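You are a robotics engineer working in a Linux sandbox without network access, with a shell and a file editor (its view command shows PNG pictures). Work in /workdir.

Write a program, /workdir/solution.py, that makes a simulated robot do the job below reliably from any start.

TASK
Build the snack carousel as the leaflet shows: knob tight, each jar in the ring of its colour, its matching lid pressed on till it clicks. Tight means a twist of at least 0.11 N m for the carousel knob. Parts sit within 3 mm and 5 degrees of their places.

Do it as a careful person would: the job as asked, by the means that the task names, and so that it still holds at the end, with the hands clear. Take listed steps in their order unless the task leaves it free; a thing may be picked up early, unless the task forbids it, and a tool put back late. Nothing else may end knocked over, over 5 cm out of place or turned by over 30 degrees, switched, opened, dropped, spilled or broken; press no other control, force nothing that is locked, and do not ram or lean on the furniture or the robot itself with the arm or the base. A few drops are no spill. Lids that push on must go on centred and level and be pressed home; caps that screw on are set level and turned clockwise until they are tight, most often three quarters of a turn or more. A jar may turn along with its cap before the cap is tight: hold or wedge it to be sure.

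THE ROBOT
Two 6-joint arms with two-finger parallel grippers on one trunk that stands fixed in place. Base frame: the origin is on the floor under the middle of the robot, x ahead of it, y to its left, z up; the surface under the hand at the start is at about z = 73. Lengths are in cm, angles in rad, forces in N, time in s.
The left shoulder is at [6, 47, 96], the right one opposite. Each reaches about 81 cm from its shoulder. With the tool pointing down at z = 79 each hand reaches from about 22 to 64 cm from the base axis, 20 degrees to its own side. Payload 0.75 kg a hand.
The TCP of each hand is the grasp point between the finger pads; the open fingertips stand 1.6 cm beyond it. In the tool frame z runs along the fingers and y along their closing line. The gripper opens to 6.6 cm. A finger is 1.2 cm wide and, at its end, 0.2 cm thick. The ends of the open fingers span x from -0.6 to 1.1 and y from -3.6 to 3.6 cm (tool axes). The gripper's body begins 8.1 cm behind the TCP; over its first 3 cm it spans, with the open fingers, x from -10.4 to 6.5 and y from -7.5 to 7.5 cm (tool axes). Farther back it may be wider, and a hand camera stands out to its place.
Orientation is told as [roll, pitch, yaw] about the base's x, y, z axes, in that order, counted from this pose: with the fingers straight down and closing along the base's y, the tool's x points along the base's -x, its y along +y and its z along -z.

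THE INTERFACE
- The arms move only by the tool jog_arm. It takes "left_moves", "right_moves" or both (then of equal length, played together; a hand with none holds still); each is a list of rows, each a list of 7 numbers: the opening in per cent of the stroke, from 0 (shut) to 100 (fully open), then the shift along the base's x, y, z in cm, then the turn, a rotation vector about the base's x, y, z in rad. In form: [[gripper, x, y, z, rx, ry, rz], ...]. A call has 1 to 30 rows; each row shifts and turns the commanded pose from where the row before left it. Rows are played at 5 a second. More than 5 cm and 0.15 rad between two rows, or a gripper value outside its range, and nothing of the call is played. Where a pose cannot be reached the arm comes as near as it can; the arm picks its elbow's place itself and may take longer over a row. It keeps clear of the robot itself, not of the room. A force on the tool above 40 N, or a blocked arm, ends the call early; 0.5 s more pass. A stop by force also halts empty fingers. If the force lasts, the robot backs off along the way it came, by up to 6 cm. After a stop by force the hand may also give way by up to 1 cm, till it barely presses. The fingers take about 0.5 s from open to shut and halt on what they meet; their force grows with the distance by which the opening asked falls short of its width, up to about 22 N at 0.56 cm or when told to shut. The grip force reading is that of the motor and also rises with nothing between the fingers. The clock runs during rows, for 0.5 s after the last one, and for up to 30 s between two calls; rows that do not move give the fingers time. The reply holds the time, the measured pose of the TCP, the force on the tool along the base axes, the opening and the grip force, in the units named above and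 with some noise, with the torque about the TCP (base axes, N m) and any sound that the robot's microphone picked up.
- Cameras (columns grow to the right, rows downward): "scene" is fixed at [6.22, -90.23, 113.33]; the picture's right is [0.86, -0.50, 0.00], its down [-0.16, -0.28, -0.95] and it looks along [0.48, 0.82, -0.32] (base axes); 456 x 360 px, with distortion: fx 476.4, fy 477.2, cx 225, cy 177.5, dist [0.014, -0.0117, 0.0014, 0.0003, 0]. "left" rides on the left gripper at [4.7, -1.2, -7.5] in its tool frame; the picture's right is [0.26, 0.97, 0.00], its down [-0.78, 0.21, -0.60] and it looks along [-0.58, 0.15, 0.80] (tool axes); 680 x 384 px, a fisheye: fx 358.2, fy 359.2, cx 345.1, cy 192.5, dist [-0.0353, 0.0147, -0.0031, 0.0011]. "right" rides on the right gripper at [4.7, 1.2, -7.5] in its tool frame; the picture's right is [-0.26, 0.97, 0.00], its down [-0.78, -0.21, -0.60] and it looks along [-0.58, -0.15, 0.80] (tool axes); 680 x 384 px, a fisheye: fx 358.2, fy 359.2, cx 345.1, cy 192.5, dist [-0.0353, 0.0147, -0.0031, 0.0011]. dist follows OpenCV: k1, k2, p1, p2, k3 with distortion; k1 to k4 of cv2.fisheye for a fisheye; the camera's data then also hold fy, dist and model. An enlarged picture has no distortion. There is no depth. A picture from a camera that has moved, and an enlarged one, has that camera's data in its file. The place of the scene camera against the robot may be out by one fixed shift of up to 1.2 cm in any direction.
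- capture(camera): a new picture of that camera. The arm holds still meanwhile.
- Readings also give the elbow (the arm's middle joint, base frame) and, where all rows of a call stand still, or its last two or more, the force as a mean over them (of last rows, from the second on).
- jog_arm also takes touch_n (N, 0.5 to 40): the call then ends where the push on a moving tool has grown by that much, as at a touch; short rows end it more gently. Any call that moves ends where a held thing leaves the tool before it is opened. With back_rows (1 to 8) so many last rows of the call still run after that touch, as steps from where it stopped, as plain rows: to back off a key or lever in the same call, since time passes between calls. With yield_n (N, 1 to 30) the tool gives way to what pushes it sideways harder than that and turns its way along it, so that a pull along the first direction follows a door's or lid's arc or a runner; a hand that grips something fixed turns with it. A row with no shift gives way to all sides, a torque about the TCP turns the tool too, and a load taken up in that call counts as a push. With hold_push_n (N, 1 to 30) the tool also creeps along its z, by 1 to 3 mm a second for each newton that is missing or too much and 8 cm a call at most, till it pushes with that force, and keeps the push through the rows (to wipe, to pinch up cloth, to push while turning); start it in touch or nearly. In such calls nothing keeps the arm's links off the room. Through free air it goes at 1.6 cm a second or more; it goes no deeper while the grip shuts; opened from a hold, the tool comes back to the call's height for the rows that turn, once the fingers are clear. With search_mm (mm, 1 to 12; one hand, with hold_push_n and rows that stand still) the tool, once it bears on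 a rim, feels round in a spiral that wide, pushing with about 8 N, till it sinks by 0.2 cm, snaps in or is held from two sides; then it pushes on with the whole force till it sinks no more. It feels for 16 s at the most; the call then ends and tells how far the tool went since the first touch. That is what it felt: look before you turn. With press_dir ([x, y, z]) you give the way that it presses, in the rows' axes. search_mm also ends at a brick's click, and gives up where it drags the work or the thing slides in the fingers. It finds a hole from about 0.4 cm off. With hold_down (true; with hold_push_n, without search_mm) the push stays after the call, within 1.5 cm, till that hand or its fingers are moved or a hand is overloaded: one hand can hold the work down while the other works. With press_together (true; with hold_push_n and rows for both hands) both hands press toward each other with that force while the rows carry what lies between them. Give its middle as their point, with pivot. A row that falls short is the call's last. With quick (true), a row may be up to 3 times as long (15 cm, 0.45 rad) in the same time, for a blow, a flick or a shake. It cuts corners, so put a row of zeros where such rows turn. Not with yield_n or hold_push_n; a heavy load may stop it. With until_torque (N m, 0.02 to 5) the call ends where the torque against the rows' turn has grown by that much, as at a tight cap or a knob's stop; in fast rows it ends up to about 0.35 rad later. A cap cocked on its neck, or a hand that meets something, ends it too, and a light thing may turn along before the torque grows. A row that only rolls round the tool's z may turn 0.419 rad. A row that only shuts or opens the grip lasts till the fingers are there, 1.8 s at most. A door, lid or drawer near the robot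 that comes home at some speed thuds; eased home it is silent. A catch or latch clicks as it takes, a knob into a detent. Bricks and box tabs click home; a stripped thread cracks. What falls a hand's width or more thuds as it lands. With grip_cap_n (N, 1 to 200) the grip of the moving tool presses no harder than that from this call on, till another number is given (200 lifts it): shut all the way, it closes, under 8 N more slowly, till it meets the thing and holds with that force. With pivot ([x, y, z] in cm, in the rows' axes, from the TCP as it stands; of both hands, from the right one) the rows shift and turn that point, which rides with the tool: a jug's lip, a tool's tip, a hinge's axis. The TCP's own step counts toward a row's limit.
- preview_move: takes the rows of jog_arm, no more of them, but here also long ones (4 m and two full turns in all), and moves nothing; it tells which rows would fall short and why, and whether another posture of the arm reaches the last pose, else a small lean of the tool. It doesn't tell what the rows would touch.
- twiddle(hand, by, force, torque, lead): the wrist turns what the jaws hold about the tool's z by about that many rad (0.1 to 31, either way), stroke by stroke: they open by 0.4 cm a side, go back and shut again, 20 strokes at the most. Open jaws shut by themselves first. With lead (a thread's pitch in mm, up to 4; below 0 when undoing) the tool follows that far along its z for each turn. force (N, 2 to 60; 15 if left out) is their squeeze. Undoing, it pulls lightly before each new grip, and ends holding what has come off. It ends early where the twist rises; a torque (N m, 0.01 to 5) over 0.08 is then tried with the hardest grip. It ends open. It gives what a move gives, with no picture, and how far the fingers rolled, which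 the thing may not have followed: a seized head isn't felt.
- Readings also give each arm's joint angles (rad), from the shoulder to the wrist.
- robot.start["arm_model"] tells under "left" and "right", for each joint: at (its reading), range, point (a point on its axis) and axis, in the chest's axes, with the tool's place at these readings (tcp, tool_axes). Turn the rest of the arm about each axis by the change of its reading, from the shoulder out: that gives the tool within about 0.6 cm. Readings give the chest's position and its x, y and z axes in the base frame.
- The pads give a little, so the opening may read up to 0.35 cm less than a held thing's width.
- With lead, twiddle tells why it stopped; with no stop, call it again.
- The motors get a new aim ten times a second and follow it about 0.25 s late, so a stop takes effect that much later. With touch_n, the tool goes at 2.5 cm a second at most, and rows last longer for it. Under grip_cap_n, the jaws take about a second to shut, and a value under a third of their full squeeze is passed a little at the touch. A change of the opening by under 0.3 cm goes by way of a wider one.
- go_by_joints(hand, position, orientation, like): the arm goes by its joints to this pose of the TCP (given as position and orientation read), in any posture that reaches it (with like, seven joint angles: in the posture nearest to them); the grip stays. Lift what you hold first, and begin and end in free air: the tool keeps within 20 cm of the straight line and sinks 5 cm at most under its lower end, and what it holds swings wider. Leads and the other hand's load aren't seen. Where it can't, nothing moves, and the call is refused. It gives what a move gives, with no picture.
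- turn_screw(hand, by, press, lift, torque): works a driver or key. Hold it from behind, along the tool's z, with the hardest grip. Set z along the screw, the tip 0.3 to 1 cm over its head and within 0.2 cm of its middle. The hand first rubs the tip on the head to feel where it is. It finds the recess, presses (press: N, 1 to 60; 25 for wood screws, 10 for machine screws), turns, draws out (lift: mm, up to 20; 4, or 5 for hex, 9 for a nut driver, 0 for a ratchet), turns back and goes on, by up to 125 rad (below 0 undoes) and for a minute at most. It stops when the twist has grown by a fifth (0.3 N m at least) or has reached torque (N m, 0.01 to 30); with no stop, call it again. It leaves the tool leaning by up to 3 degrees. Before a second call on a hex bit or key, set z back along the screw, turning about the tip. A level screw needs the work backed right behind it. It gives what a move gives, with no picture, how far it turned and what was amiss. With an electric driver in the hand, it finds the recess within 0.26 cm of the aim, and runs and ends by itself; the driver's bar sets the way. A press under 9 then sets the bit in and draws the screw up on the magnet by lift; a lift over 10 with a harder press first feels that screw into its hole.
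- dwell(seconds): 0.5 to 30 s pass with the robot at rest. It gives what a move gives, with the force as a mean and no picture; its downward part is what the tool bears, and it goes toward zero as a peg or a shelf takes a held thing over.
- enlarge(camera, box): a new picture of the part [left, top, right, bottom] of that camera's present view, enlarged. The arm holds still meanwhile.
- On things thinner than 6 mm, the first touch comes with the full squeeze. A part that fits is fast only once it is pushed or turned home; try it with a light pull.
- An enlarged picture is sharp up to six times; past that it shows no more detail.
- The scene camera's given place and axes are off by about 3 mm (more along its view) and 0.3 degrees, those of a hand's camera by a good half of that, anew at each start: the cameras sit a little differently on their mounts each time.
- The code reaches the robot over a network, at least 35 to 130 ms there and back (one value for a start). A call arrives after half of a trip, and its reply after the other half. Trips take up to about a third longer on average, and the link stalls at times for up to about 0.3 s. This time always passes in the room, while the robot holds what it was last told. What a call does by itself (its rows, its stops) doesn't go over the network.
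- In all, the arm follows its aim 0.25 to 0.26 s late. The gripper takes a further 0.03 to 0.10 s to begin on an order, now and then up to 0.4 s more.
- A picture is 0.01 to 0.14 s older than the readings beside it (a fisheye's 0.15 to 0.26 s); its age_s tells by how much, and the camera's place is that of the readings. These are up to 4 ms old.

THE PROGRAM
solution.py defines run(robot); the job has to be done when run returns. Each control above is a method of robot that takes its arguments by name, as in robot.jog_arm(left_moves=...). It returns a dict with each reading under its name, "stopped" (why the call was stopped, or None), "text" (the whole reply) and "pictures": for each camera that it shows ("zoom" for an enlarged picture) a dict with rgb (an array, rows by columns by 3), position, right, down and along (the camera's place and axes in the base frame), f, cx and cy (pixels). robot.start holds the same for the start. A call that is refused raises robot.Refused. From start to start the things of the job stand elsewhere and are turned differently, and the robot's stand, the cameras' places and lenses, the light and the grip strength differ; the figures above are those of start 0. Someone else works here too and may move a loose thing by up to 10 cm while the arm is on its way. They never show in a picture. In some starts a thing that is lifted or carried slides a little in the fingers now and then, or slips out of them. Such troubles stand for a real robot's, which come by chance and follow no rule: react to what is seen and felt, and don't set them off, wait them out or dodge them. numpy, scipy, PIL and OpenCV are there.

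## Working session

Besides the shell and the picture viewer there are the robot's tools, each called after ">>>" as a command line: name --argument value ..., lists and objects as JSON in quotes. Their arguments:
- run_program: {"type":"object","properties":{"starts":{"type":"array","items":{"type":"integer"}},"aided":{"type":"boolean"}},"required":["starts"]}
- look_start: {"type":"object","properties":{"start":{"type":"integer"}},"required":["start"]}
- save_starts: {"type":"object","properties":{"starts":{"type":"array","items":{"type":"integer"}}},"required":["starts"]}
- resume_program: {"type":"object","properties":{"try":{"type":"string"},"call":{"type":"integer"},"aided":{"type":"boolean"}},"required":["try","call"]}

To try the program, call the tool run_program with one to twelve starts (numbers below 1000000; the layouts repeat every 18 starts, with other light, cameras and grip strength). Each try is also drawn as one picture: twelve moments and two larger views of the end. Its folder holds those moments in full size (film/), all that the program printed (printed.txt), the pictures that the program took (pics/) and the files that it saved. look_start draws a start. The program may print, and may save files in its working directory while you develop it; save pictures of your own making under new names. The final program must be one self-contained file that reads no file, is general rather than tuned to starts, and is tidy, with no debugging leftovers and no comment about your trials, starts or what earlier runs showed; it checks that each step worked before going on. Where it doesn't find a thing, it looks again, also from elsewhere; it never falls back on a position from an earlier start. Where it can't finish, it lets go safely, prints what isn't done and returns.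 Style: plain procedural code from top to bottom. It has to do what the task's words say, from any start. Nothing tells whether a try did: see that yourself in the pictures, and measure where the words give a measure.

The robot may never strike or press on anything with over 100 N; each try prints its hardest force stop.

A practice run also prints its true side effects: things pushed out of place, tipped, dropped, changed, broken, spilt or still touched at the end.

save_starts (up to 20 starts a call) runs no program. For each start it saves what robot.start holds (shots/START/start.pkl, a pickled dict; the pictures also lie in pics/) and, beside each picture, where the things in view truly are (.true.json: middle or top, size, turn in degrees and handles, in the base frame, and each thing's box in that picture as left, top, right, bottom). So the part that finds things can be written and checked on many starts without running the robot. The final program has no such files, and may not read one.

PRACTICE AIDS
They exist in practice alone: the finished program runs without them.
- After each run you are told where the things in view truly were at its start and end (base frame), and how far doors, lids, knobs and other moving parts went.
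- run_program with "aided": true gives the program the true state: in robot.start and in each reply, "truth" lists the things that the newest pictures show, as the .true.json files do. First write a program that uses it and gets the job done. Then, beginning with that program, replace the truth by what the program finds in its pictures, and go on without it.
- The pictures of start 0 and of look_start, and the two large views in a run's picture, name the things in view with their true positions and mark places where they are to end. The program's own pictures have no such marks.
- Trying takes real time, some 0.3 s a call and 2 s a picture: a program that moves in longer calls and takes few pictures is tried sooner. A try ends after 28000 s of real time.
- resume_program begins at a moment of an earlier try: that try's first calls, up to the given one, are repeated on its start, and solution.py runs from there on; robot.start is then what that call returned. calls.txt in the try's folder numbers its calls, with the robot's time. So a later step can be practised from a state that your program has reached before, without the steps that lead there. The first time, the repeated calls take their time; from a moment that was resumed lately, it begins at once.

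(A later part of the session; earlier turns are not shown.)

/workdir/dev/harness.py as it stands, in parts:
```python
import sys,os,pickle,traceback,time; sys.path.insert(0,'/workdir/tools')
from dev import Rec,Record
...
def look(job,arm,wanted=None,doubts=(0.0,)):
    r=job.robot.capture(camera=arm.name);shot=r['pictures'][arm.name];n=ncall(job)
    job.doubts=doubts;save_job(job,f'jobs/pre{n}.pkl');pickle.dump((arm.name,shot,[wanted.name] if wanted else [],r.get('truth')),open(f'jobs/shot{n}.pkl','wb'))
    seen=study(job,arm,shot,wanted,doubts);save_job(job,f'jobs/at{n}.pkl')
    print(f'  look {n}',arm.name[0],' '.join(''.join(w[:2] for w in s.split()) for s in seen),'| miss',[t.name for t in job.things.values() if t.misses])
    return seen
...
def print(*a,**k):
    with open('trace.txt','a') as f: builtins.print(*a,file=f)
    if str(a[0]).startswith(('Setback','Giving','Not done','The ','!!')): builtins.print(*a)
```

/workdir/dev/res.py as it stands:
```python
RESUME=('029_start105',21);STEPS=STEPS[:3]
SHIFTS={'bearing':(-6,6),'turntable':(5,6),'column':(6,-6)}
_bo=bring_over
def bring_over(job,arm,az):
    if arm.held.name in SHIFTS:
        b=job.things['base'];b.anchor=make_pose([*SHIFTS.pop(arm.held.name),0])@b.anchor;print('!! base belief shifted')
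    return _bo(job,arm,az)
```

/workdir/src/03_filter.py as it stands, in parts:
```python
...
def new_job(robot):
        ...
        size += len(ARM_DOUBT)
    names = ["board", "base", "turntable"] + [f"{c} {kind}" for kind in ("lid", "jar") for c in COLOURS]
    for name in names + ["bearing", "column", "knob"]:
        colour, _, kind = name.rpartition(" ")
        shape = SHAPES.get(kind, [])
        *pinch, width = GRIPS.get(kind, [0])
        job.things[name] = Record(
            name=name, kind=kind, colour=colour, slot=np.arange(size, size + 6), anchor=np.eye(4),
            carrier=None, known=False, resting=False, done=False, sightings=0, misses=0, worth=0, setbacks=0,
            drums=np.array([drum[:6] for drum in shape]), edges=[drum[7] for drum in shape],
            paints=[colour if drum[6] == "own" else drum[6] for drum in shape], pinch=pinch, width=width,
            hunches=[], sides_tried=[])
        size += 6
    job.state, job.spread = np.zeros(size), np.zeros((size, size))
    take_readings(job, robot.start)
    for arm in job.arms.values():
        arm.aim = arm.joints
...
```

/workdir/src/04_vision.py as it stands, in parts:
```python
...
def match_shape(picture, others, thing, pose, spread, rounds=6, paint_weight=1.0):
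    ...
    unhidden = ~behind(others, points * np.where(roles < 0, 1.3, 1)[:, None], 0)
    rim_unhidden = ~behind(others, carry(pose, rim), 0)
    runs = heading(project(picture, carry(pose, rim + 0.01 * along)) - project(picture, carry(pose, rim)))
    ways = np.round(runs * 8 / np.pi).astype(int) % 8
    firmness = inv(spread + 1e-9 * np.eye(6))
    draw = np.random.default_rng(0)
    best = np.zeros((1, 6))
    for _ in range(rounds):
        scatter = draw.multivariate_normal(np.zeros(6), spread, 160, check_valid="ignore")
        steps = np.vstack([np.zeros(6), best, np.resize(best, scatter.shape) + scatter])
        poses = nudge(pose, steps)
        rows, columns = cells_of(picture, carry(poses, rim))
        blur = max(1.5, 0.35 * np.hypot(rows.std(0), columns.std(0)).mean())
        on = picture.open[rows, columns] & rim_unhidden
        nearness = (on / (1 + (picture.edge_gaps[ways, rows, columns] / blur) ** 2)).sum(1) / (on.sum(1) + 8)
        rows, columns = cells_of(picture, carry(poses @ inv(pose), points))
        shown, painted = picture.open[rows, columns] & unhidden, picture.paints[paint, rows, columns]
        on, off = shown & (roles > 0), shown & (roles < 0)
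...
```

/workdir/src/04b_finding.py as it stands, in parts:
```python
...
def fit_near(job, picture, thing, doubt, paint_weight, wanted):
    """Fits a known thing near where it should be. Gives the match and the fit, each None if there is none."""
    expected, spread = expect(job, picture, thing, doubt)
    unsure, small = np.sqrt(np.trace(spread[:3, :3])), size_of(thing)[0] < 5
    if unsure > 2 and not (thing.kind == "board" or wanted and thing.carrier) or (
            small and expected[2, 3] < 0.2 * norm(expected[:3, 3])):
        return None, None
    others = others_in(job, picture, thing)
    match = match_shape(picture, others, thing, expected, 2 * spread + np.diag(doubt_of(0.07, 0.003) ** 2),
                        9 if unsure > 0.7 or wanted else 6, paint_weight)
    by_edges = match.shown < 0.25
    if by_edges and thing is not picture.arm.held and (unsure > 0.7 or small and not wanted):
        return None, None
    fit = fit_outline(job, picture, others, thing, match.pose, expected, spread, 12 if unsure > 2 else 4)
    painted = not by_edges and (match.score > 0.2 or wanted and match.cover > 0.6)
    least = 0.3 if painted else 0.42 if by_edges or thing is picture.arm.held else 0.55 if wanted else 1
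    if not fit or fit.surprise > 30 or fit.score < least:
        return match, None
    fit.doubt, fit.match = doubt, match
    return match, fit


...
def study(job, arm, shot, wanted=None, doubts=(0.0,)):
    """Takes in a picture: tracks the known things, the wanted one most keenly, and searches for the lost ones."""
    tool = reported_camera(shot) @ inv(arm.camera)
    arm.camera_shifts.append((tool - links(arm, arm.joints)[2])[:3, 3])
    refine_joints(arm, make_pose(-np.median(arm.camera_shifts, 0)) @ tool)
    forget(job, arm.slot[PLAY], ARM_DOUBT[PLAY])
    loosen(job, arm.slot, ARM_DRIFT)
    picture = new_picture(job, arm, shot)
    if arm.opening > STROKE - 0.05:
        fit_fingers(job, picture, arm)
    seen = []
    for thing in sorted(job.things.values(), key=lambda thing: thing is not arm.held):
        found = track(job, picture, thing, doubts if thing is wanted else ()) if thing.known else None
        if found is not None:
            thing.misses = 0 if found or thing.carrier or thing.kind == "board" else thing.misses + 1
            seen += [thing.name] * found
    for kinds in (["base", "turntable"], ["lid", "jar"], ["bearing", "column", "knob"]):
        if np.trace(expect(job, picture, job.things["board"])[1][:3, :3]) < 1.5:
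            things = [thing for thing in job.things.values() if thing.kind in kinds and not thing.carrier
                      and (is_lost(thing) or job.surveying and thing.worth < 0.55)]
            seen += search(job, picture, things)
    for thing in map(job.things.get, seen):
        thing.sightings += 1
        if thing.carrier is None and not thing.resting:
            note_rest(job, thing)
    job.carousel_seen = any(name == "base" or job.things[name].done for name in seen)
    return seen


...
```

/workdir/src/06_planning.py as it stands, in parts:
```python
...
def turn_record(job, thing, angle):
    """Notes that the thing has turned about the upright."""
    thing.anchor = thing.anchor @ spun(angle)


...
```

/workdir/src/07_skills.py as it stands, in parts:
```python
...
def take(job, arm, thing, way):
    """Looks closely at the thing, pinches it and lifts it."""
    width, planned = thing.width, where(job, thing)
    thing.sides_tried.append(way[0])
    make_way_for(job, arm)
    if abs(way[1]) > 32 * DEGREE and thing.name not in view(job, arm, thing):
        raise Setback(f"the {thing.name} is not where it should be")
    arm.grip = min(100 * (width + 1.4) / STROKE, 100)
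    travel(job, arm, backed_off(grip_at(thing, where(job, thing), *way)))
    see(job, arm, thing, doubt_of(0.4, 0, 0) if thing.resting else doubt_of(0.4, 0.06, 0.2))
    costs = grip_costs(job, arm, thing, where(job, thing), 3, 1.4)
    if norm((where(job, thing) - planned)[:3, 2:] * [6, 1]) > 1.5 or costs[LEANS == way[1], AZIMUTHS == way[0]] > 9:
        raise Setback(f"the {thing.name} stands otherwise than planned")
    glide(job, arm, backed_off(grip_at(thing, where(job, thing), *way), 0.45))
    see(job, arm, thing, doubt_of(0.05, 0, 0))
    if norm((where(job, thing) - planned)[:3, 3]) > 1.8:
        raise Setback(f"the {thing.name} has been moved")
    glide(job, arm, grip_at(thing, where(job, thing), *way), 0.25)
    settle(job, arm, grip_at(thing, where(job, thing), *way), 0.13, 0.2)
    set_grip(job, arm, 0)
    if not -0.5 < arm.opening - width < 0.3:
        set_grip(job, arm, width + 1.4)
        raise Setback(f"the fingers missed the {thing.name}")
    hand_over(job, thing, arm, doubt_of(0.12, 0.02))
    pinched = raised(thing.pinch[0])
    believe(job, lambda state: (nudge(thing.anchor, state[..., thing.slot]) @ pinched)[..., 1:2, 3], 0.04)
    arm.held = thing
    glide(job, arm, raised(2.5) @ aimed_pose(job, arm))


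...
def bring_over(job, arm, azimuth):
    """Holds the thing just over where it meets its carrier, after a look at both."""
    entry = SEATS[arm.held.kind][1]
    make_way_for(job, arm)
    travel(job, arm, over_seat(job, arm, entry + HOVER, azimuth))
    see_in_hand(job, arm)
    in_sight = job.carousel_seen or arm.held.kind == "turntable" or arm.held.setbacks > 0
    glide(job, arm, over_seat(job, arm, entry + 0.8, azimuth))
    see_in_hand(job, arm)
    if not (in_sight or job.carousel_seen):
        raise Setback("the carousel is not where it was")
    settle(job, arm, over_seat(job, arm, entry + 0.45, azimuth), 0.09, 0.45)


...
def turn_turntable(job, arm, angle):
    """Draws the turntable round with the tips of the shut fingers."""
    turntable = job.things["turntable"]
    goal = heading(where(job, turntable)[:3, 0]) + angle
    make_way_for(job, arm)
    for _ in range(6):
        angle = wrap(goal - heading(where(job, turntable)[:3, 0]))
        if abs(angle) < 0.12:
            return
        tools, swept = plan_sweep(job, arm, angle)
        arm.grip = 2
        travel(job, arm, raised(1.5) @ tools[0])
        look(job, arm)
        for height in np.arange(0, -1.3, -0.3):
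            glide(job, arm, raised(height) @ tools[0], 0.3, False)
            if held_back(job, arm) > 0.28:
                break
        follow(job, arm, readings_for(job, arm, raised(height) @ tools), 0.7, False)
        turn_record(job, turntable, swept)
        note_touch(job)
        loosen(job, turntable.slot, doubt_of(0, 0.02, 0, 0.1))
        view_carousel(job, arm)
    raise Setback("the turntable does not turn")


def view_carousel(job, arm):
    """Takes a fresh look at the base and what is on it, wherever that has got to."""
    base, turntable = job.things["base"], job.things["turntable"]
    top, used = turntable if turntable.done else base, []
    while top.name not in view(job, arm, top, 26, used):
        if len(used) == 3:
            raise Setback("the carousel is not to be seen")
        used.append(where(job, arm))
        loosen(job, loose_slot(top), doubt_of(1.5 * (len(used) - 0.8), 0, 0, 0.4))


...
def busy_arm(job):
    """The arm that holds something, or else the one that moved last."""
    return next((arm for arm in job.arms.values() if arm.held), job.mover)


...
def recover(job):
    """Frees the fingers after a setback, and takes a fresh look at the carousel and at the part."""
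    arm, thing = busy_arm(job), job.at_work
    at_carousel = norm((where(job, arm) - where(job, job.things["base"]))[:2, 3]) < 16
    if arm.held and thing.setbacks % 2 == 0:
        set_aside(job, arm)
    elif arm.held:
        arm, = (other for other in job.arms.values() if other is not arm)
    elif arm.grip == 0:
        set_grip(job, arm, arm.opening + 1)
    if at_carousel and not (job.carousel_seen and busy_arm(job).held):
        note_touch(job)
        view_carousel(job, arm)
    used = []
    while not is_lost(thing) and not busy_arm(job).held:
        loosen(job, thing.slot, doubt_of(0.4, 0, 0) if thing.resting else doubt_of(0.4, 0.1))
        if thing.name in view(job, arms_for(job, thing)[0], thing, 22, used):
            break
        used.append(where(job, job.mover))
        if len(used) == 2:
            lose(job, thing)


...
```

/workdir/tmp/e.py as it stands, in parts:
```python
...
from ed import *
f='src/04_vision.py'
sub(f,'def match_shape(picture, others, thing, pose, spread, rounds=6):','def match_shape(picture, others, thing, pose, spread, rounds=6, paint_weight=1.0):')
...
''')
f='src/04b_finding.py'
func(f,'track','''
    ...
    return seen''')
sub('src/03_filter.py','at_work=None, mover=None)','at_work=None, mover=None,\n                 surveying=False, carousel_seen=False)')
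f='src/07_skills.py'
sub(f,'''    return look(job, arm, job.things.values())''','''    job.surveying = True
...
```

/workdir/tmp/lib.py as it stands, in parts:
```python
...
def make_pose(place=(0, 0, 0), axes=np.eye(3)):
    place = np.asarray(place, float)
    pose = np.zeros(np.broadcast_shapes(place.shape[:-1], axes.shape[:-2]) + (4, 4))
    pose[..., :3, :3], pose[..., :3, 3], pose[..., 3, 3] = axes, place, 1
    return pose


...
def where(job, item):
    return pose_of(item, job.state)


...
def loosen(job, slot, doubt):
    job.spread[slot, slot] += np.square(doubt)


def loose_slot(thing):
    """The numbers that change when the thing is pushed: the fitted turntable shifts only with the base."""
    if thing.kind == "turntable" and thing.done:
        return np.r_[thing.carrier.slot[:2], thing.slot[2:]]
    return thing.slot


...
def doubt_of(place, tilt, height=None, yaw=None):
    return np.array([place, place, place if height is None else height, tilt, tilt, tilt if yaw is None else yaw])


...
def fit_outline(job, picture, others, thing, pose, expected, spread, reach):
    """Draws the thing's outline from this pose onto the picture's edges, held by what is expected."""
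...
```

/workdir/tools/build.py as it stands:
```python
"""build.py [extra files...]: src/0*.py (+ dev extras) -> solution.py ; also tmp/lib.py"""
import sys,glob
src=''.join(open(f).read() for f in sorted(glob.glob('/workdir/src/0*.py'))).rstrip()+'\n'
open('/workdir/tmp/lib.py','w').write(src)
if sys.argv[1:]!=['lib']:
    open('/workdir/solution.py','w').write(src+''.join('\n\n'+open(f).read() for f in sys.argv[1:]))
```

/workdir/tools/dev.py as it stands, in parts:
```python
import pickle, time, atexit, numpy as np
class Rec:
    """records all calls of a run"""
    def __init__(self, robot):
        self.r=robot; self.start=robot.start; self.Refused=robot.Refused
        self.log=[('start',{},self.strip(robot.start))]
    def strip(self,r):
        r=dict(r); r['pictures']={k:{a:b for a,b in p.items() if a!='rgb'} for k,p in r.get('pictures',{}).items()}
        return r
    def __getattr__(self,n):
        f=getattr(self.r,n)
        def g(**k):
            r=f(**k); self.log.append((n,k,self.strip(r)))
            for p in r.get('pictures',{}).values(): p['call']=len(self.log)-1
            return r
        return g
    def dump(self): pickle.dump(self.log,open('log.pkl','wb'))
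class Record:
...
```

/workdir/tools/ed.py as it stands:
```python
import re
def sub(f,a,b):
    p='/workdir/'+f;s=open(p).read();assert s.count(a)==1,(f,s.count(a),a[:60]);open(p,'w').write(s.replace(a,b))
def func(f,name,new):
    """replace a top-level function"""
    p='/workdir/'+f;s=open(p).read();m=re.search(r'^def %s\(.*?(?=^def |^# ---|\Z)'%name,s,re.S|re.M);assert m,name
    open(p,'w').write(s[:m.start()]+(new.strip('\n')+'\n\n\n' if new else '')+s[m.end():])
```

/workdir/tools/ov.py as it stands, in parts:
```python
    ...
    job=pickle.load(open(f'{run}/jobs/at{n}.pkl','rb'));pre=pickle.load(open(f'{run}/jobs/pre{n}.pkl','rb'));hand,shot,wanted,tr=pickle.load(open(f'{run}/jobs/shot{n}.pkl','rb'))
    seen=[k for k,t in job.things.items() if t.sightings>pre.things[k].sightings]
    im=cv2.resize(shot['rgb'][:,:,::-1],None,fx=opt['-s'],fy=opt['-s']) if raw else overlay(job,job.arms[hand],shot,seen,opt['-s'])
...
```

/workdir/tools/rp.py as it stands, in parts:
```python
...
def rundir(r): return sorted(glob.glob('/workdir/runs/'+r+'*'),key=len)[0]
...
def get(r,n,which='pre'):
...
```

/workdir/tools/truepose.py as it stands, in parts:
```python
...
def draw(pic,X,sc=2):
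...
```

```bash
cd /workdir && export OMP_NUM_THREADS=1; cat > /tmp/e1.py <<'E'
import sys; sys.path.insert(0,'/workdir/tools')
from ed import *
sub('src/07_skills.py','''    in_sight = job.carousel_seen or arm.held.kind == "turntable" or arm.held.setbacks > 0
''','')
sub('src/07_skills.py','if not (in_sight or job.carousel_seen):','if not job.carousel_seen and arm.held.kind != "turntable":')
sub('src/07_skills.py','''    arm.held = thing
''','''    arm.held, job.carousel_seen = thing, False
''')
sub('src/04b_finding.py','job.carousel_seen = any(','job.carousel_seen |= any(')
sub('src/07_skills.py','''    if at_carousel and not (job.carousel_seen and busy_arm(job).held):
''','''    if not job.carousel_seen if busy_arm(job).held else at_carousel:
''')
sub('src/07_skills.py','doubt_of(1.5 * (len(used) - 0.8), 0, 0, 0.4)','doubt_of(0.5 if len(used) == 1 else 4, 0, 0, 0.4)')
sub('src/04_vision.py','''        scatter = draw.multivariate_normal(np.zeros(6), spread, 160, check_valid="ignore")
''','''        count = int(np.clip(35 * np.trace(spread[:3, :3]), 160, 2000))
        scatter = draw.multivariate_normal(np.zeros(6), spread, count, check_valid="ignore")
''')
sub('src/04b_finding.py','''    if not fit or fit.surprise > 30 or fit.score < least:
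''','''    if not fit or fit.surprise > 30 or fit.score < max(least, 0.48 * (unsure > 2 and wanted)):
''')
E
python3 /tmp/e1.py; python3 tools/build.py lib; cd tools; cat > /tmp/t.py <<'E'
import sys,re; sys.path.insert(0,'/workdir/tools')
from rp import *
rng=np.random.default_rng(1)
for r in ('029_start105','029_start111','029_start113'):
    tr=open(rundir(r)+'/trace.txt').read();out=[]
    for n in map(int,re.findall(r'> view_carousel.*\n  look (\d+)',tr)):
        job,arm,shot,w,_=get(r,n);ref=where(get(r,n,'at')[0],get(r,n,'at')[0].things['turntable'])
        a=rng.uniform(0,7);b=job.things['base'];t=job.things['turntable'];b.anchor=make_pose([8*np.cos(a),8*np.sin(a),0])@b.anchor
        loosen(job,loose_slot(t),doubt_of(4,0,0,.56));t0=time.time()
        seen=study(job,arm,shot,t);out.append('%s%.1f(%.0fs)'%('' if 'turntable' in seen else 'X',norm((where(job,t)-ref)[:3,3]),time.time()-t0))
    print(r,*out)
E
python3 /tmp/t.py
```

```text
029_start105 0.0(4s) X8.0(3s) X8.0(3s) X7.9(3s) X8.0(3s)
029_start111 0.0(3s) 0.0(4s) 0.0(4s) X8.0(4s) X8.0(4s) X8.0(3s) X8.0(3s) X8.0(3s) X8.0(3s) X8.0(3s)
029_start113 0.0(4s) X8.0(4s) 0.0(4s) 0.0(4s) 0.0(4s) 0.0(4s) 0.0(4s) X8.0(3s) X8.0(3s) X8.0(4s) X8.0(3s)
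```

```bash
cd /workdir && export OMP_NUM_THREADS=1; cat > /tmp/e1.py <<'E'
import sys; sys.path.insert(0,'/workdir/tools')
from ed import *
sub('src/04b_finding.py','''    fit = fit_outline(job, picture, others, thing, match.pose, expected, spread, 12 if unsure > 2 else 4)
''','''    if thing.kind == "turntable" and thing.done:
        others = [(other, match.pose @ inv(expected) @ pose if other.done else pose) for other, pose in others]
    fit = fit_outline(job, picture, others, thing, match.pose, expected, spread, 12 if unsure > 2 else 4)
''')
E
python3 /tmp/e1.py; python3 tools/build.py lib; cd tools; python3 /tmp/t.py
```

```text
029_start105 0.0(3s) 0.0(4s) 0.0(3s) 0.0(4s) 0.0(3s)
029_start111 0.0(3s) 0.0(3s) 0.0(3s) X8.0(3s) 0.0(3s) 0.0(3s) X8.0(3s) X8.0(3s) 0.0(2s) 0.0(2s)
029_start113 0.0(3s) 0.0(2s) 0.0(2s) 0.0(2s) 0.0(2s) 0.0(2s) 0.0(2s) X8.0(2s) 0.0(3s) 0.0(3s) X8.0(4s)
```

```bash
cd /workdir; sed -i "s/STEPS=STEPS\[:3\]/STEPS=STEPS[:4]+[['red jar','blue jar'],['red lid']]/; s/^SHIFTS=.*/SHIFTS={'column':(6,2),'knob':(-5,6),'red jar':(-3,-7),'blue jar':(6,-4),'red lid':(-7,-2)}/" dev/res.py; python3 tools/build.py dev/harness.py dev/res.py
```

```text
(no output)
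```

>>> resume_program --try "029_start105" --call 21 --aided true

```text
start 105: the program ran to its end; ended at 996 s after 426 calls; force stops 0; side effects: none; picture: runs/032_start105/film.png
truly, at the start (base frame, cm): carousel base middle [47.0, 0.0, 81.0], turned -90.0 degrees; bearing ring middle [28.0, 39.5, 74.0], turned 138.0 degrees; carousel turntable middle [48.0, 24.5, 75.8], turned -65.0 degrees; carousel column middle [23.4, 30.1, 76.0], turned -177.0 degrees; red snack jar middle [51.2, -32.2, 77.4], turned 147.0 degrees; yellow snack jar middle [28.7, 7.8, 77.4], turned 38.0 degrees; green snack jar middle [72.2, -23.0, 76.5], turned -163.0 degrees; blue snack jar middle [39.1, -46.9, 76.5], turned 26.0 degrees; purple snack jar middle [51.2, -42.9, 76.5], turned -73.0 degrees; carousel knob middle [27.3, 19.5, 75.5], turned -174.0 degrees; red jar lid middle [30.1, -6.7, 75.2], turned 119.0 degrees; yellow jar lid middle [27.1, -30.0, 75.2], turned -88.0 degrees; green jar lid middle [48.1, -19.6, 75.2], turned -107.0 degrees; blue jar lid middle [68.5, -37.4, 74.3], turned 132.0 degrees; purple jar lid middle [35.3, -20.8, 75.2], turned 83.0 degrees; carousel board middle [43.5, 0.0, 73.4], turned -90.0 degrees
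truly, at the end (base frame, cm): carousel base middle [47.0, 0.0, 81.0], turned -94.0 degrees; carousel turntable middle [47.1, 0.1, 78.7], turned -4.0 degrees; carousel column middle [47.0, 0.1, 83.6], turned -79.0 degrees; red snack jar middle [46.6, -6.8, 80.8], turned -133.0 degrees; yellow snack jar middle [28.7, 7.8, 77.4], turned 38.0 degrees; green snack jar middle [72.2, -23.0, 76.5], turned -163.0 degrees; blue snack jar middle [43.3, 6.1, 80.5], turned 7.0 degrees; purple snack jar middle [51.2, -42.9, 76.5], turned -73.0 degrees; carousel knob middle [47.0, 0.0, 88.4], turned -59.0 degrees; red jar lid middle [46.5, -6.7, 84.7], turned 109.0 degrees; yellow jar lid middle [27.1, -30.0, 75.2], turned -88.0 degrees; green jar lid middle [48.1, -19.6, 75.2], turned -107.0 degrees; blue jar lid middle [68.5, -37.4, 74.3], turned 132.0 degrees; purple jar lid middle [35.3, -20.8, 75.2], turned 83.0 degrees
!! base belief shifted
Setback: the carousel is not where it was.
!! base belief shifted
Setback: the carousel is not where it was.
!! base belief shifted
Setback: the carousel is not where it was.
!! base belief shifted
Setback: the carousel is not where it was.
!! base belief shifted
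Setback: the carousel is not where it was.
The carousel is built.
```

```bash
cd /workdir && export OMP_NUM_THREADS=1; python3 tools/build.py; cp solution.py tmp/solution_v3.py; wc -l solution.py; awk 'length>120' solution.py; cat > tools/unused.py <<'E'
import ast,re,collections
s=open('/workdir/solution.py').read();t=ast.parse(s)
loads=collections.Counter(n.id for n in ast.walk(t) if isinstance(n,ast.Name) and isinstance(n.ctx,ast.Load))
attrs=collections.Counter(n.attr for n in ast.walk(t) if isinstance(n,ast.Attribute) and isinstance(n.ctx,ast.Load))
import builtins
top=set(dir(builtins))
for n in t.body:
    names=[n.name] if isinstance(n,(ast.FunctionDef,ast.ClassDef)) else [x.id for x in ast.walk(n) if isinstance(x,ast.Name) and isinstance(x.ctx,ast.Store)] if isinstance(n,ast.Assign) else [(a.asname or a.name) for a in n.names] if isinstance(n,(ast.Import,ast.ImportFrom)) else []
    for x in names:
        if x in top and isinstance(n,ast.FunctionDef): print('dup',x)
        top.add(x)
        if not loads[x] and x!='run': print('unused',x)
for f in t.body:
    if isinstance(f,ast.FunctionDef):
        st={x.id for x in ast.walk(f) if isinstance(x,ast.Name) and isinstance(x.ctx,ast.Store)}|{x.arg for x in ast.walk(f) if isinstance(x,ast.arg)}|{x.name for x in ast.walk(f) if isinstance(x,ast.FunctionDef) and x is not f}
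        ld={x.id for x in ast.walk(f) if isinstance(x,ast.Name) and isinstance(x.ctx,ast.Load)}
        for x in st-ld-{'_'}: print('unused local',f.name,x)
        for x in ld-st-top: print('undefined',f.name,x)
for n in ast.walk(t):
    if isinstance(n,ast.Call) and getattr(n.func,'id','')=='Record':
        for k in n.keywords:
            if not attrs[k.arg]: print('unused field',k.arg)
E
python3 tools/unused.py
```

```text
1738 solution.py
unused local turn_record job
undefined fit_all setback
undefined withdraw setback
undefined build setback
unused field sightings
```

```bash
cd /workdir && export OMP_NUM_THREADS=1; cat > /tmp/e1.py <<'E'
import sys; sys.path.insert(0,'/workdir/tools')
from ed import *
sub('src/04b_finding.py','        thing.sightings += 1\n','')
sub('src/03_filter.py','sightings=0, ','')
for f in ('src/06_planning.py','src/07_skills.py'):
    s=open('/workdir/'+f).read().replace('turn_record(job, ','note_turn(');open('/workdir/'+f,'w').write(s)
sub('dev/harness.py',"seen=study(job,arm,shot,wanted,doubts);","seen=job.seen=study(job,arm,shot,wanted,doubts);")
sub('tools/ov.py',"seen=[k for","seen=job.seen if hasattr(job,'seen') else [k for")
E
python3 /tmp/e1.py; python3 tools/build.py; cp solution.py tmp/solution_v3.py; python3 tools/unused.py; cd tools; python3 dry.py 3 2>&1 | cut -c1-200
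```

```text
undefined fit_all setback
undefined withdraw setback
undefined build setback
The carousel is built.
== 3 cpu 40 t 798 calls 394 pics 127 undone [] be l 20/30>-50 | tu l 10/30>-50 | co l -150/35>-50 | kn l 50/30>-10 | blja r -50/10>40 | sw58 | grja r 50/10>40 | sw81 | sw27 | reja r 20/15>50 | sw54 | 
```

>>> run_program --starts '[1000,1001,1002,1003,1004,1005,1006,1007,1008,1009]'

```text
start 1000: the program ran to its end; ended at 1382 s after 670 calls; force stops 0; side effects: none; picture: runs/033_start1000/film.png
truly, at the start (base frame, cm): carousel base middle [47.0, 0.0, 81.0], turned -90.0 degrees; bearing ring middle [28.1, 18.5, 74.3], turned -113.0 degrees; carousel turntable middle [49.5, 28.8, 75.8], turned 176.0 degrees; carousel column middle [33.1, 5.3, 76.9], turned 25.0 degrees; red snack jar middle [36.4, -36.6, 77.4], turned -94.0 degrees; yellow snack jar middle [27.9, -28.7, 77.4], turned -100.0 degrees; green snack jar middle [65.1, -25.9, 76.5], turned -92.0 degrees; blue snack jar middle [47.3, -25.2, 77.4], turned -78.0 degrees; purple snack jar middle [51.1, -33.8, 77.4], turned -31.0 degrees; carousel knob middle [28.8, 28.1, 75.5], turned -6.0 degrees; red jar lid middle [27.9, -5.9, 75.2], turned -113.0 degrees; yellow jar lid middle [36.0, -26.6, 75.2], turned 75.0 degrees; green jar lid middle [49.3, -45.2, 74.3], turned 132.0 degrees; blue jar lid middle [68.5, -40.9, 74.3], turned 7.0 degrees; purple jar lid middle [28.8, -17.8, 75.2], turned -110.0 degrees; carousel board middle [43.5, 0.0, 73.4], turned -90.0 degrees
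truly, at the end (base frame, cm): carousel base middle [47.1, 0.0, 81.0], turned -91.0 degrees; carousel turntable middle [47.1, 0.0, 78.6], turned -3.0 degrees; carousel column middle [47.1, 0.0, 83.6], turned -133.0 degrees; red snack jar middle [46.8, -6.9, 80.9], turned 25.0 degrees; yellow snack jar middle [53.6, -2.5, 80.8], turned 122.0 degrees; green snack jar middle [51.5, 5.5, 80.6], turned -165.0 degrees; blue snack jar middle [43.3, 5.8, 80.5], turned 154.0 degrees; purple snack jar middle [40.4, -1.9, 80.7], turned 2.0 degrees; carousel knob middle [47.1, 0.0, 88.4], turned -57.0 degrees; red jar lid middle [46.8, -6.8, 84.7], turned -117.0 degrees; yellow jar lid middle [53.6, -2.4, 84.7], turned -125.0 degrees; green jar lid middle [51.5, 5.6, 84.4], turned 7.0 degrees; blue jar lid middle [43.3, 6.0, 84.4], turned -141.0 degrees; purple jar lid middle [40.4, -1.8, 84.6], turned -69.0 degrees
Setback: the green jar slipped out of the fingers.
The carousel is built.

start 1001: the program ran to its end; ended at 1204 s after 594 calls; force stops 0; side effects: none; picture: runs/033_start1001/film.png
truly, at the start (base frame, cm): carousel base middle [47.0, 0.0, 81.0], turned -90.0 degrees; bearing ring middle [26.6, -1.4, 74.3], turned 20.0 degrees; carousel turntable middle [46.4, 27.3, 75.8], turned -176.0 degrees; carousel column middle [28.3, 36.3, 76.9], turned 12.0 degrees; red snack jar middle [30.3, -23.9, 77.4], turned -86.0 degrees; yellow snack jar middle [47.1, -18.6, 77.4], turned -146.0 degrees; green snack jar middle [56.0, -16.5, 77.4], turned -92.0 degrees; blue snack jar middle [54.9, -24.1, 77.4], turned 89.0 degrees; purple snack jar middle [60.2, -40.7, 76.9], turned 77.0 degrees; carousel knob middle [27.3, 27.3, 75.5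], turned 97.0 degrees; red jar lid middle [29.1, -14.6, 75.2], turned -93.0 degrees; yellow jar lid middle [39.6, -29.4, 75.2], turned -76.0 degrees; green jar lid middle [33.0, -38.8, 75.1], turned -48.0 degrees; blue jar lid middle [46.9, -38.8, 75.1], turned 97.0 degrees; purple jar lid middle [38.7, -16.5, 75.2], turned -90.0 degrees; carousel board middle [43.5, 0.0, 73.4], turned -90.0 degrees
truly, at the end (base frame, cm): carousel base middle [47.0, 0.0, 81.0], turned -90.0 degrees; carousel turntable middle [47.0, 0.0, 78.6], turned 62.0 degrees; carousel column middle [47.0, 0.1, 83.6], turned -82.0 degrees; red snack jar middle [53.1, -3.1, 80.8], turned 84.0 degrees; yellow snack jar middle [52.0, 5.0, 80.6], turned 54.0 degrees; green snack jar middle [43.9, 6.5, 80.5], turned 139.0 degrees; blue snack jar middle [40.1, -0.9, 80.7], turned 102.0 degrees; purple snack jar middle [45.9, -6.8, 80.9], turned 166.0 degrees; carousel knob middle [47.0, 0.0, 88.4], turned -133.0 degrees; red jar lid middle [53.1, -3.0, 84.7], turned -4.0 degrees; yellow jar lid middle [52.0, 5.1, 84.4], turned -18.0 degrees; green jar lid middle [43.9, 6.6, 84.3], turned 83.0 degrees; blue jar lid middle [40.1, -0.8, 84.5], turned 166.0 degrees; purple jar lid middle [45.8, -6.7, 84.7], turned 8.0 degrees
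Setback: the red jar stands otherwise than planned.
The carousel is built.

start 1002: the program ran to its end; ended at 1304 s after 666 calls; force stops 0; side effects: none; picture: runs/033_start1002/film.png
truly, at the start (base frame, cm): carousel base middle [52.0, 5.0, 81.0], turned -90.0 degrees; bearing ring middle [34.6, 41.9, 74.3], turned 147.0 degrees; carousel turntable middle [53.0, 29.5, 75.8], turned -65.0 degrees; carousel column middle [32.4, 19.7, 76.9], turned 110.0 degrees; red snack jar middle [76.3, -21.6, 76.5], turned -28.0 degrees; yellow snack jar middle [52.3, -11.5, 77.4], turned -106.0 degrees; green snack jar middle [34.6, -13.1, 77.4], turned 119.0 degrees; blue snack jar middle [52.3, -20.2, 77.4], turned -78.0 degrees; purple snack jar middle [64.0, -32.7, 77.4], turned -167.0 degrees; carousel knob middle [31.9, 34.4, 75.5], turned -25.0 degrees; red jar lid middle [31.0, 4.2, 75.2], turned -79.0 degrees; yellow jar lid middle [50.2, -40.7, 74.3], turned -177.0 degrees; green jar lid middle [37.4, -26.2, 75.2], turned 115.0 degrees; blue jar lid middle [55.0, -32.2, 75.2], turned -18.0 degrees; purple jar lid middle [43.7, -11.5, 75.2], turned -90.0 degrees; carousel board middle [48.5, 5.0, 73.4], turned -90.0 degrees
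truly, at the end (base frame, cm): carousel base middle [52.1, 5.0, 81.0], turned -90.0 degrees; carousel turntable middle [52.1, 5.0, 78.6], turned 103.0 degrees; carousel column middle [52.1, 5.0, 83.6], turned -107.0 degrees; red snack jar middle [58.9, 6.7, 80.7], turned 172.0 degrees; yellow snack jar middle [52.6, 12.0, 80.5], turned 30.0 degrees; green snack jar middle [45.6, 7.8, 80.6], turned 5.0 degrees; blue snack jar middle [47.5, -0.3, 80.8], turned -71.0 degrees; purple snack jar middle [55.8, -0.9, 80.9], turned -30.0 degrees; carousel knob middle [52.1, 5.0, 88.4], turned 105.0 degrees; red jar lid middle [58.8, 6.8, 84.6], turned 1.0 degrees; yellow jar lid middle [52.6, 12.1, 84.4], turned -84.0 degrees; green jar lid middle [45.6, 7.9, 84.4], turned 46.0 degrees; blue jar lid middle [47.5, -0.2, 84.7], turned 54.0 degrees; purple jar lid middle [55.8, -0.8, 84.8], turned 9.0 degrees
The carousel is built.

start 1003: the program ran to its end; ended at 1197 s after 602 calls; force stops 0; side effects: none; picture: runs/033_start1003/film.png
truly, at the start (base frame, cm): carousel base middle [47.0, 0.0, 81.0], turned -90.0 degrees; bearing ring middle [27.8, 31.1, 74.3], turned 51.0 degrees; carousel turntable middle [48.0, 24.5, 75.8], turned -65.0 degrees; carousel column middle [24.1, 15.0, 76.0], turned 34.0 degrees; red snack jar middle [56.0, -25.2, 77.4], turned -120.0 degrees; yellow snack jar middle [48.0, -21.3, 77.4], turned -8.0 degrees; green snack jar middle [57.2, -16.5, 77.4], turned -122.0 degrees; blue snack jar middle [30.0, -37.5, 77.4], turned 90.0 degrees; purple snack jar middle [38.8, -23.8, 77.4], turned -84.0 degrees; carousel knob middle [29.0, -0.2, 75.5], turned 64.0 degrees; red jar lid middle [28.9, -20.1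, 75.2], turned -13.0 degrees; yellow jar lid middle [60.0, -43.8, 74.3], turned 74.0 degrees; green jar lid middle [46.4, -44.2, 74.3], turned -167.0 degrees; blue jar lid middle [40.4, -33.6, 75.2], turned 58.0 degrees; purple jar lid middle [38.7, -16.5, 75.2], turned -90.0 degrees; carousel board middle [43.5, 0.0, 73.4], turned -90.0 degrees
truly, at the end (base frame, cm): carousel base middle [47.1, -0.1, 81.0], turned -90.0 degrees; carousel turntable middle [47.1, -0.1, 78.7], turned -72.0 degrees; carousel column middle [47.1, 0.0, 83.6], turned 144.0 degrees; red snack jar middle [40.5, -2.2, 80.7], turned -152.0 degrees; yellow snack jar middle [47.1, -7.0, 80.9], turned 72.0 degrees; green snack jar middle [53.8, -2.1, 80.9], turned -4.0 degrees; blue snack jar middle [51.2, 5.6, 80.6], turned 8.0 degrees; purple snack jar middle [43.0, 5.7, 80.5], turned -174.0 degrees; carousel knob middle [47.1, -0.1, 88.4], turned 103.0 degrees; red jar lid middle [40.5, -2.1, 84.5], turned -1.0 degrees; yellow jar lid middle [47.0, -6.9, 84.7], turned 117.0 degrees; green jar lid middle [53.7, -2.0, 84.7], turned 121.0 degrees; blue jar lid middle [51.2, 5.7, 84.5], turned -85.0 degrees; purple jar lid middle [42.9, 5.8, 84.4], turned 123.0 degrees
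The carousel is built.

start 1004: the program ran to its end; ended at 1343 s after 658 calls; force stops 0; side effects: none; picture: runs/033_start1004/film.png
truly, at the start (base frame, cm): carousel base middle [52.0, 5.0, 81.0], turned -90.0 degrees; bearing ring middle [31.3, 21.7, 74.3], turned 136.0 degrees; carousel turntable middle [53.0, 29.5, 75.8], turned -65.0 degrees; carousel column middle [29.3, 34.5, 76.0], turned 142.0 degrees; red snack jar middle [62.2, -19.5, 77.4], turned 168.0 degrees; yellow snack jar middle [35.4, -14.8, 77.4], turned 134.0 degrees; green snack jar middle [61.0, -11.5, 77.4], turned -92.0 degrees; blue snack jar middle [51.9, -17.0, 77.4], turned 106.0 degrees; purple snack jar middle [63.5, -32.0, 77.4], turned -153.0 degrees; carousel knob middle [36.8, 50.2, 74.6], turned -144.0 degrees; red jar lid middle [41.2, -24.7, 75.2], turned -16.0 degrees; yellow jar lid middle [53.9, -39.1, 74.3], turned -167.0 degrees; green jar lid middle [31.9, -25.0, 75.2], turned -138.0 degrees; blue jar lid middle [38.5, -35.1, 74.9], turned 10.0 degrees; purple jar lid middle [31.6, 7.8, 75.2], turned 42.0 degrees; carousel board middle [48.5, 5.0, 73.4], turned -90.0 degrees
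truly, at the end (base frame, cm): carousel base middle [52.0, 5.0, 81.0], turned -91.0 degrees; carousel turntable middle [52.0, 5.0, 78.6], turned -35.0 degrees; carousel column middle [52.0, 5.1, 83.6], turned -176.0 degrees; red snack jar middle [47.9, -0.5, 80.8], turned -107.0 degrees; yellow snack jar middle [56.1, -0.5, 80.9], turned -168.0 degrees; green snack jar middle [58.6, 7.3, 80.7], turned 40.0 degrees; blue snack jar middle [51.8, 12.1, 80.5], turned -23.0 degrees; purple snack jar middle [45.3, 7.3, 80.6], turned 175.0 degrees; carousel knob middle [52.0, 5.0, 88.4], turned -75.0 degrees; red jar lid middle [47.9, -0.4, 84.7], turned -45.0 degrees; yellow jar lid middle [56.0, -0.4, 84.7], turned -52.0 degrees; green jar lid middle [58.6, 7.4, 84.5], turned -85.0 degrees; blue jar lid middle [51.8, 12.2, 84.3], turned 19.0 degrees; purple jar lid middle [45.3, 7.4, 84.4], turned -83.0 degrees
Setback: the red jar is not where it should be.
The carousel is built.

start 1005: the program ran to its end; ended at 1221 s after 607 calls; force stops 0; side effects: none; picture: runs/033_start1005/film.png
truly, at the start (base frame, cm): carousel base middle [47.0, 0.0, 81.0], turned -90.0 degrees; bearing ring middle [28.0, 39.5, 74.0], turned 138.0 degrees; carousel turntable middle [48.0, 24.5, 75.8], turned -65.0 degrees; carousel column middle [23.4, 30.1, 76.0], turned -177.0 degrees; red snack jar middle [51.2, -32.2, 77.4], turned 147.0 degrees; yellow snack jar middle [28.7, 7.8, 77.4], turned 38.0 degrees; green snack jar middle [72.2, -23.0, 76.5], turned -163.0 degrees; blue snack jar middle [39.1, -46.9, 76.5], turned 26.0 degrees; purple snack jar middle [51.2, -42.9, 76.5], turned -73.0 degrees; carousel knob middle [27.3, 19.5, 75.5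], turned -174.0 degrees; red jar lid middle [30.1, -6.7, 75.2], turned 119.0 degrees; yellow jar lid middle [27.1, -30.0, 75.2], turned -88.0 degrees; green jar lid middle [48.1, -19.6, 75.2], turned -107.0 degrees; blue jar lid middle [68.5, -37.4, 74.3], turned 132.0 degrees; purple jar lid middle [35.3, -20.8, 75.2], turned 83.0 degrees; carousel board middle [43.5, 0.0, 73.4], turned -90.0 degrees
truly, at the end (base frame, cm): carousel base middle [46.9, -0.1, 81.0], turned -91.0 degrees; carousel turntable middle [46.9, -0.1, 78.6], turned 29.0 degrees; carousel column middle [47.0, 0.0, 83.6], turned -62.0 degrees; red snack jar middle [50.2, -6.1, 80.9], turned -102.0 degrees; yellow snack jar middle [53.9, 1.3, 80.7], turned 149.0 degrees; green snack jar middle [47.8, 6.9, 80.5], turned 87.0 degrees; blue snack jar middle [40.6, 3.0, 80.6], turned 62.0 degrees; purple snack jar middle [42.2, -5.1, 80.8], turned -58.0 degrees; carousel knob middle [46.9, -0.1, 88.4], turned -56.0 degrees; red jar lid middle [50.2, -6.0, 84.7], turned -140.0 degrees; yellow jar lid middle [53.8, 1.4, 84.5], turned 115.0 degrees; green jar lid middle [47.8, 7.0, 84.4], turned 161.0 degrees; blue jar lid middle [40.6, 3.1, 84.4], turned 62.0 degrees; purple jar lid middle [42.2, -5.0, 84.7], turned 94.0 degrees
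The carousel is built.

start 1006: the program ran to its end; ended at 1235 s after 618 calls; force stops 0; side effects: none; picture: runs/033_start1006/film.png
truly, at the start (base frame, cm): carousel base middle [47.0, 0.0, 81.0], turned -90.0 degrees; bearing ring middle [28.1, 1.2, 74.3], turned 138.0 degrees; carousel turntable middle [48.0, 24.5, 75.8], turned -65.0 degrees; carousel column middle [31.8, 8.1, 76.9], turned 90.0 degrees; red snack jar middle [56.0, -25.2, 77.4], turned -120.0 degrees; yellow snack jar middle [69.1, -26.0, 76.5], turned 78.0 degrees; green snack jar middle [56.0, -16.5, 77.4], turned -92.0 degrees; blue snack jar middle [50.5, -35.1, 77.4], turned 104.0 degrees; purple snack jar middle [66.5, -34.6, 76.5], turned -103.0 degrees; carousel knob middle [29.1, 23.5, 75.5], turned -153.0 degrees; red jar lid middle [29.6, -11.2, 75.2], turned 56.0 degrees; yellow jar lid middle [54.4, -47.7, 74.3], turned 89.0 degrees; green jar lid middle [29.9, -40.8, 74.8], turned 138.0 degrees; blue jar lid middle [41.5, -35.7, 75.2], turned -98.0 degrees; purple jar lid middle [37.3, -20.5, 75.2], turned 5.0 degrees; carousel board middle [43.5, 0.0, 73.4], turned -90.0 degrees
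truly, at the end (base frame, cm): carousel base middle [47.0, 0.1, 81.0], turned -91.0 degrees; carousel turntable middle [47.0, 0.1, 78.6], turned -79.0 degrees; carousel column middle [47.0, 0.1, 83.6], turned 79.0 degrees; red snack jar middle [40.1, -1.1, 80.7], turned -75.0 degrees; yellow snack jar middle [46.1, -6.7, 80.9], turned 112.0 degrees; green snack jar middle [53.3, -2.9, 80.8], turned -29.0 degrees; blue snack jar middle [51.7, 5.2, 80.6], turned -5.0 degrees; purple snack jar middle [43.7, 6.2, 80.5], turned 175.0 degrees; carousel knob middle [47.0, 0.1, 88.4], turned 163.0 degrees; red jar lid middle [40.1, -1.0, 84.5], turned 36.0 degrees; yellow jar lid middle [46.0, -6.6, 84.7], turned -153.0 degrees; green jar lid middle [53.2, -2.8, 84.7], turned 8.0 degrees; blue jar lid middle [51.7, 5.3, 84.5], turned 143.0 degrees; purple jar lid middle [43.6, 6.3, 84.4], turned -104.0 degrees
The carousel is built.

start 1007: the program ran to its end; ended at 1391 s after 680 calls; force stops 0; side effects: none; picture: runs/033_start1007/film.png
truly, at the start (base frame, cm): carousel base middle [52.0, 5.0, 81.0], turned -90.0 degrees; bearing ring middle [30.6, 2.6, 74.1], turned 57.0 degrees; carousel turntable middle [53.0, 29.5, 75.8], turned -65.0 degrees; carousel column middle [29.3, 34.0, 76.0], turned 164.0 degrees; red snack jar middle [35.4, -14.6, 77.4], turned 166.0 degrees; yellow snack jar middle [52.3, -11.5, 77.4], turned -106.0 degrees; green snack jar middle [52.8, -20.0, 77.4], turned 171.0 degrees; blue snack jar middle [72.1, -24.5, 76.5], turned -116.0 degrees; purple snack jar middle [56.4, -41.6, 76.5], turned -53.0 degrees; carousel knob middle [32.0, 22.7, 75.5], turned 52.0 degrees; red jar lid middle [44.5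, -21.8, 75.2], turned 98.0 degrees; yellow jar lid middle [43.4, -37.8, 74.3], turned 33.0 degrees; green jar lid middle [61.0, -18.8, 75.2], turned 11.0 degrees; blue jar lid middle [31.0, -23.0, 75.2], turned 76.0 degrees; purple jar lid middle [43.7, -11.5, 75.2], turned -90.0 degrees; carousel board middle [48.5, 5.0, 73.4], turned -90.0 degrees
truly, at the end (base frame, cm): carousel base middle [52.2, 5.0, 81.0], turned -90.0 degrees; carousel turntable middle [52.2, 5.0, 78.6], turned 104.0 degrees; carousel column middle [52.2, 5.0, 83.6], turned -76.0 degrees; red snack jar middle [58.9, 6.6, 80.7], turned -2.0 degrees; yellow snack jar middle [52.7, 12.0, 80.5], turned 107.0 degrees; green snack jar middle [45.7, 7.8, 80.6], turned 121.0 degrees; blue snack jar middle [47.7, -0.3, 80.8], turned -73.0 degrees; purple snack jar middle [55.9, -0.9, 80.9], turned 45.0 degrees; carousel knob middle [52.2, 5.0, 88.4], turned 32.0 degrees; red jar lid middle [58.9, 6.8, 84.6], turned -51.0 degrees; yellow jar lid middle [52.7, 12.1, 84.4], turned 20.0 degrees; green jar lid middle [45.6, 7.9, 84.4], turned -83.0 degrees; blue jar lid middle [47.7, -0.2, 84.7], turned -44.0 degrees; purple jar lid middle [55.8, -0.8, 84.7], turned 101.0 degrees
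The carousel is built.

start 1008: the program ran to its end; ended at 1253 s after 596 calls; force stops 0; side effects: none; picture: runs/033_start1008/film.png
truly, at the start (base frame, cm): carousel base middle [47.0, 0.0, 81.0], turned -90.0 degrees; bearing ring middle [28.8, -2.6, 74.3], turned 178.0 degrees; carousel turntable middle [48.0, 24.5, 75.8], turned -65.0 degrees; carousel column middle [29.5, 22.6, 76.9], turned 38.0 degrees; red snack jar middle [56.7, -21.2, 77.4], turned -23.0 degrees; yellow snack jar middle [72.6, -31.0, 76.5], turned 151.0 degrees; green snack jar middle [58.0, -44.9, 76.5], turned -94.0 degrees; blue snack jar middle [46.5, -21.4, 77.4], turned 105.0 degrees; purple snack jar middle [58.4, -33.7, 77.4], turned -87.0 degrees; carousel knob middle [30.8, 34.0, 75.5], turned 76.0 degrees; red jar lid middle [34.5, -24.2, 75.2], turned 13.0 degrees; yellow jar lid middle [46.6, -29.8, 75.2], turned 112.0 degrees; green jar lid middle [36.2, -35.2, 75.2], turned -108.0 degrees; blue jar lid middle [41.3, -44.6, 74.3], turned 83.0 degrees; purple jar lid middle [35.0, -16.4, 75.2], turned 177.0 degrees; carousel board middle [43.5, 0.0, 73.4], turned -90.0 degrees
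truly, at the end (base frame, cm): carousel base middle [48.0, 0.3, 81.0], turned -94.0 degrees; carousel turntable middle [48.0, 0.3, 78.6], turned -38.0 degrees; carousel column middle [48.0, 0.3, 83.6], turned -74.0 degrees; red snack jar middle [43.7, -5.1, 80.8], turned 6.0 degrees; yellow snack jar middle [51.8, -5.5, 80.9], turned -105.0 degrees; green snack jar middle [54.6, 2.2, 80.7], turned 61.0 degrees; blue snack jar middle [48.2, 7.3, 80.5], turned 23.0 degrees; purple snack jar middle [41.4, 2.8, 80.6], turned -118.0 degrees; carousel knob middle [48.0, 0.3, 88.4], turned 11.0 degrees; red jar lid middle [43.7, -5.0, 84.7], turned 42.0 degrees; yellow jar lid middle [51.8, -5.4, 84.7], turned -101.0 degrees; green jar lid middle [54.6, 2.3, 84.5], turned 98.0 degrees; blue jar lid middle [48.2, 7.4, 84.3], turned 98.0 degrees; purple jar lid middle [41.4, 2.9, 84.5], turned 94.0 degrees
Setback: the turntable slipped out of the fingers.
The carousel is built.

start 1009: the program ran to its end; ended at 1236 s after 599 calls; force stops 0; side effects: none; picture: runs/033_start1009/film.png
truly, at the start (base frame, cm): carousel base middle [47.0, 0.0, 81.0], turned -90.0 degrees; bearing ring middle [32.0, 15.0, 74.3], turned -90.0 degrees; carousel turntable middle [47.2, 30.5, 75.8], turned -87.0 degrees; carousel column middle [49.8, 16.0, 76.9], turned -106.0 degrees; red snack jar middle [39.8, -15.6, 77.4], turned -88.0 degrees; yellow snack jar middle [47.3, -16.5, 77.4], turned -106.0 degrees; green snack jar middle [56.0, -16.5, 77.4], turned -92.0 degrees; blue snack jar middle [69.7, -23.3, 76.5], turned 85.0 degrees; purple snack jar middle [27.4, -20.7, 77.4], turned 94.0 degrees; carousel knob middle [27.4, 36.2, 75.5],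 turned -117.0 degrees; red jar lid middle [27.4, 6.0, 75.2], turned 116.0 degrees; yellow jar lid middle [27.9, -4.9, 75.2], turned 167.0 degrees; green jar lid middle [37.3, -27.4, 75.2], turned 104.0 degrees; blue jar lid middle [44.0, -38.6, 75.1], turned -101.0 degrees; purple jar lid middle [39.6, -48.6, 74.3], turned -40.0 degrees; carousel board middle [43.5, 0.0, 73.4], turned -90.0 degrees
truly, at the end (base frame, cm): carousel base middle [48.4, 0.2, 81.0], turned -102.0 degrees; carousel turntable middle [48.4, 0.2, 78.6], turned 175.0 degrees; carousel column middle [48.4, 0.2, 83.6], turned -163.0 degrees; red snack jar middle [49.1, 7.3, 80.5], turned 135.0 degrees; yellow snack jar middle [41.9, 2.9, 80.7], turned -141.0 degrees; green snack jar middle [43.9, -5.0, 80.9], turned -86.0 degrees; purple snack jar middle [55.3, 1.8, 80.6], turned -160.0 degrees; carousel knob middle [48.4, 0.2, 88.4], turned -43.0 degrees; red jar lid middle [49.1, 7.4, 84.4], turned -40.0 degrees; yellow jar lid middle [42.0, 3.0, 84.6], turned -36.0 degrees; green jar lid middle [44.0, -4.9, 84.7], turned 123.0 degrees; blue jar lid middle [52.2, -5.7, 84.7], turned 7.0 degrees; purple jar lid middle [55.3, 1.9, 84.4], turned -62.0 degrees
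Setback: the knob is not where it should be.
The carousel is built.
```

```bash
cd /workdir; ls runs/033_start1009 runs/033_start1009/film
```

```text
runs/033_start1009:
calls.txt
film
film.png
pics
printed.txt
solution.py

runs/033_start1009/film:
00_0s.png
01_52s.png
02_94s.png
03_141s.png
04_206s.png
05_294s.png
06_411s.png
07_575s.png
08_801s.png
09_941s.png
10_1110s.png
11_1236s.png
```

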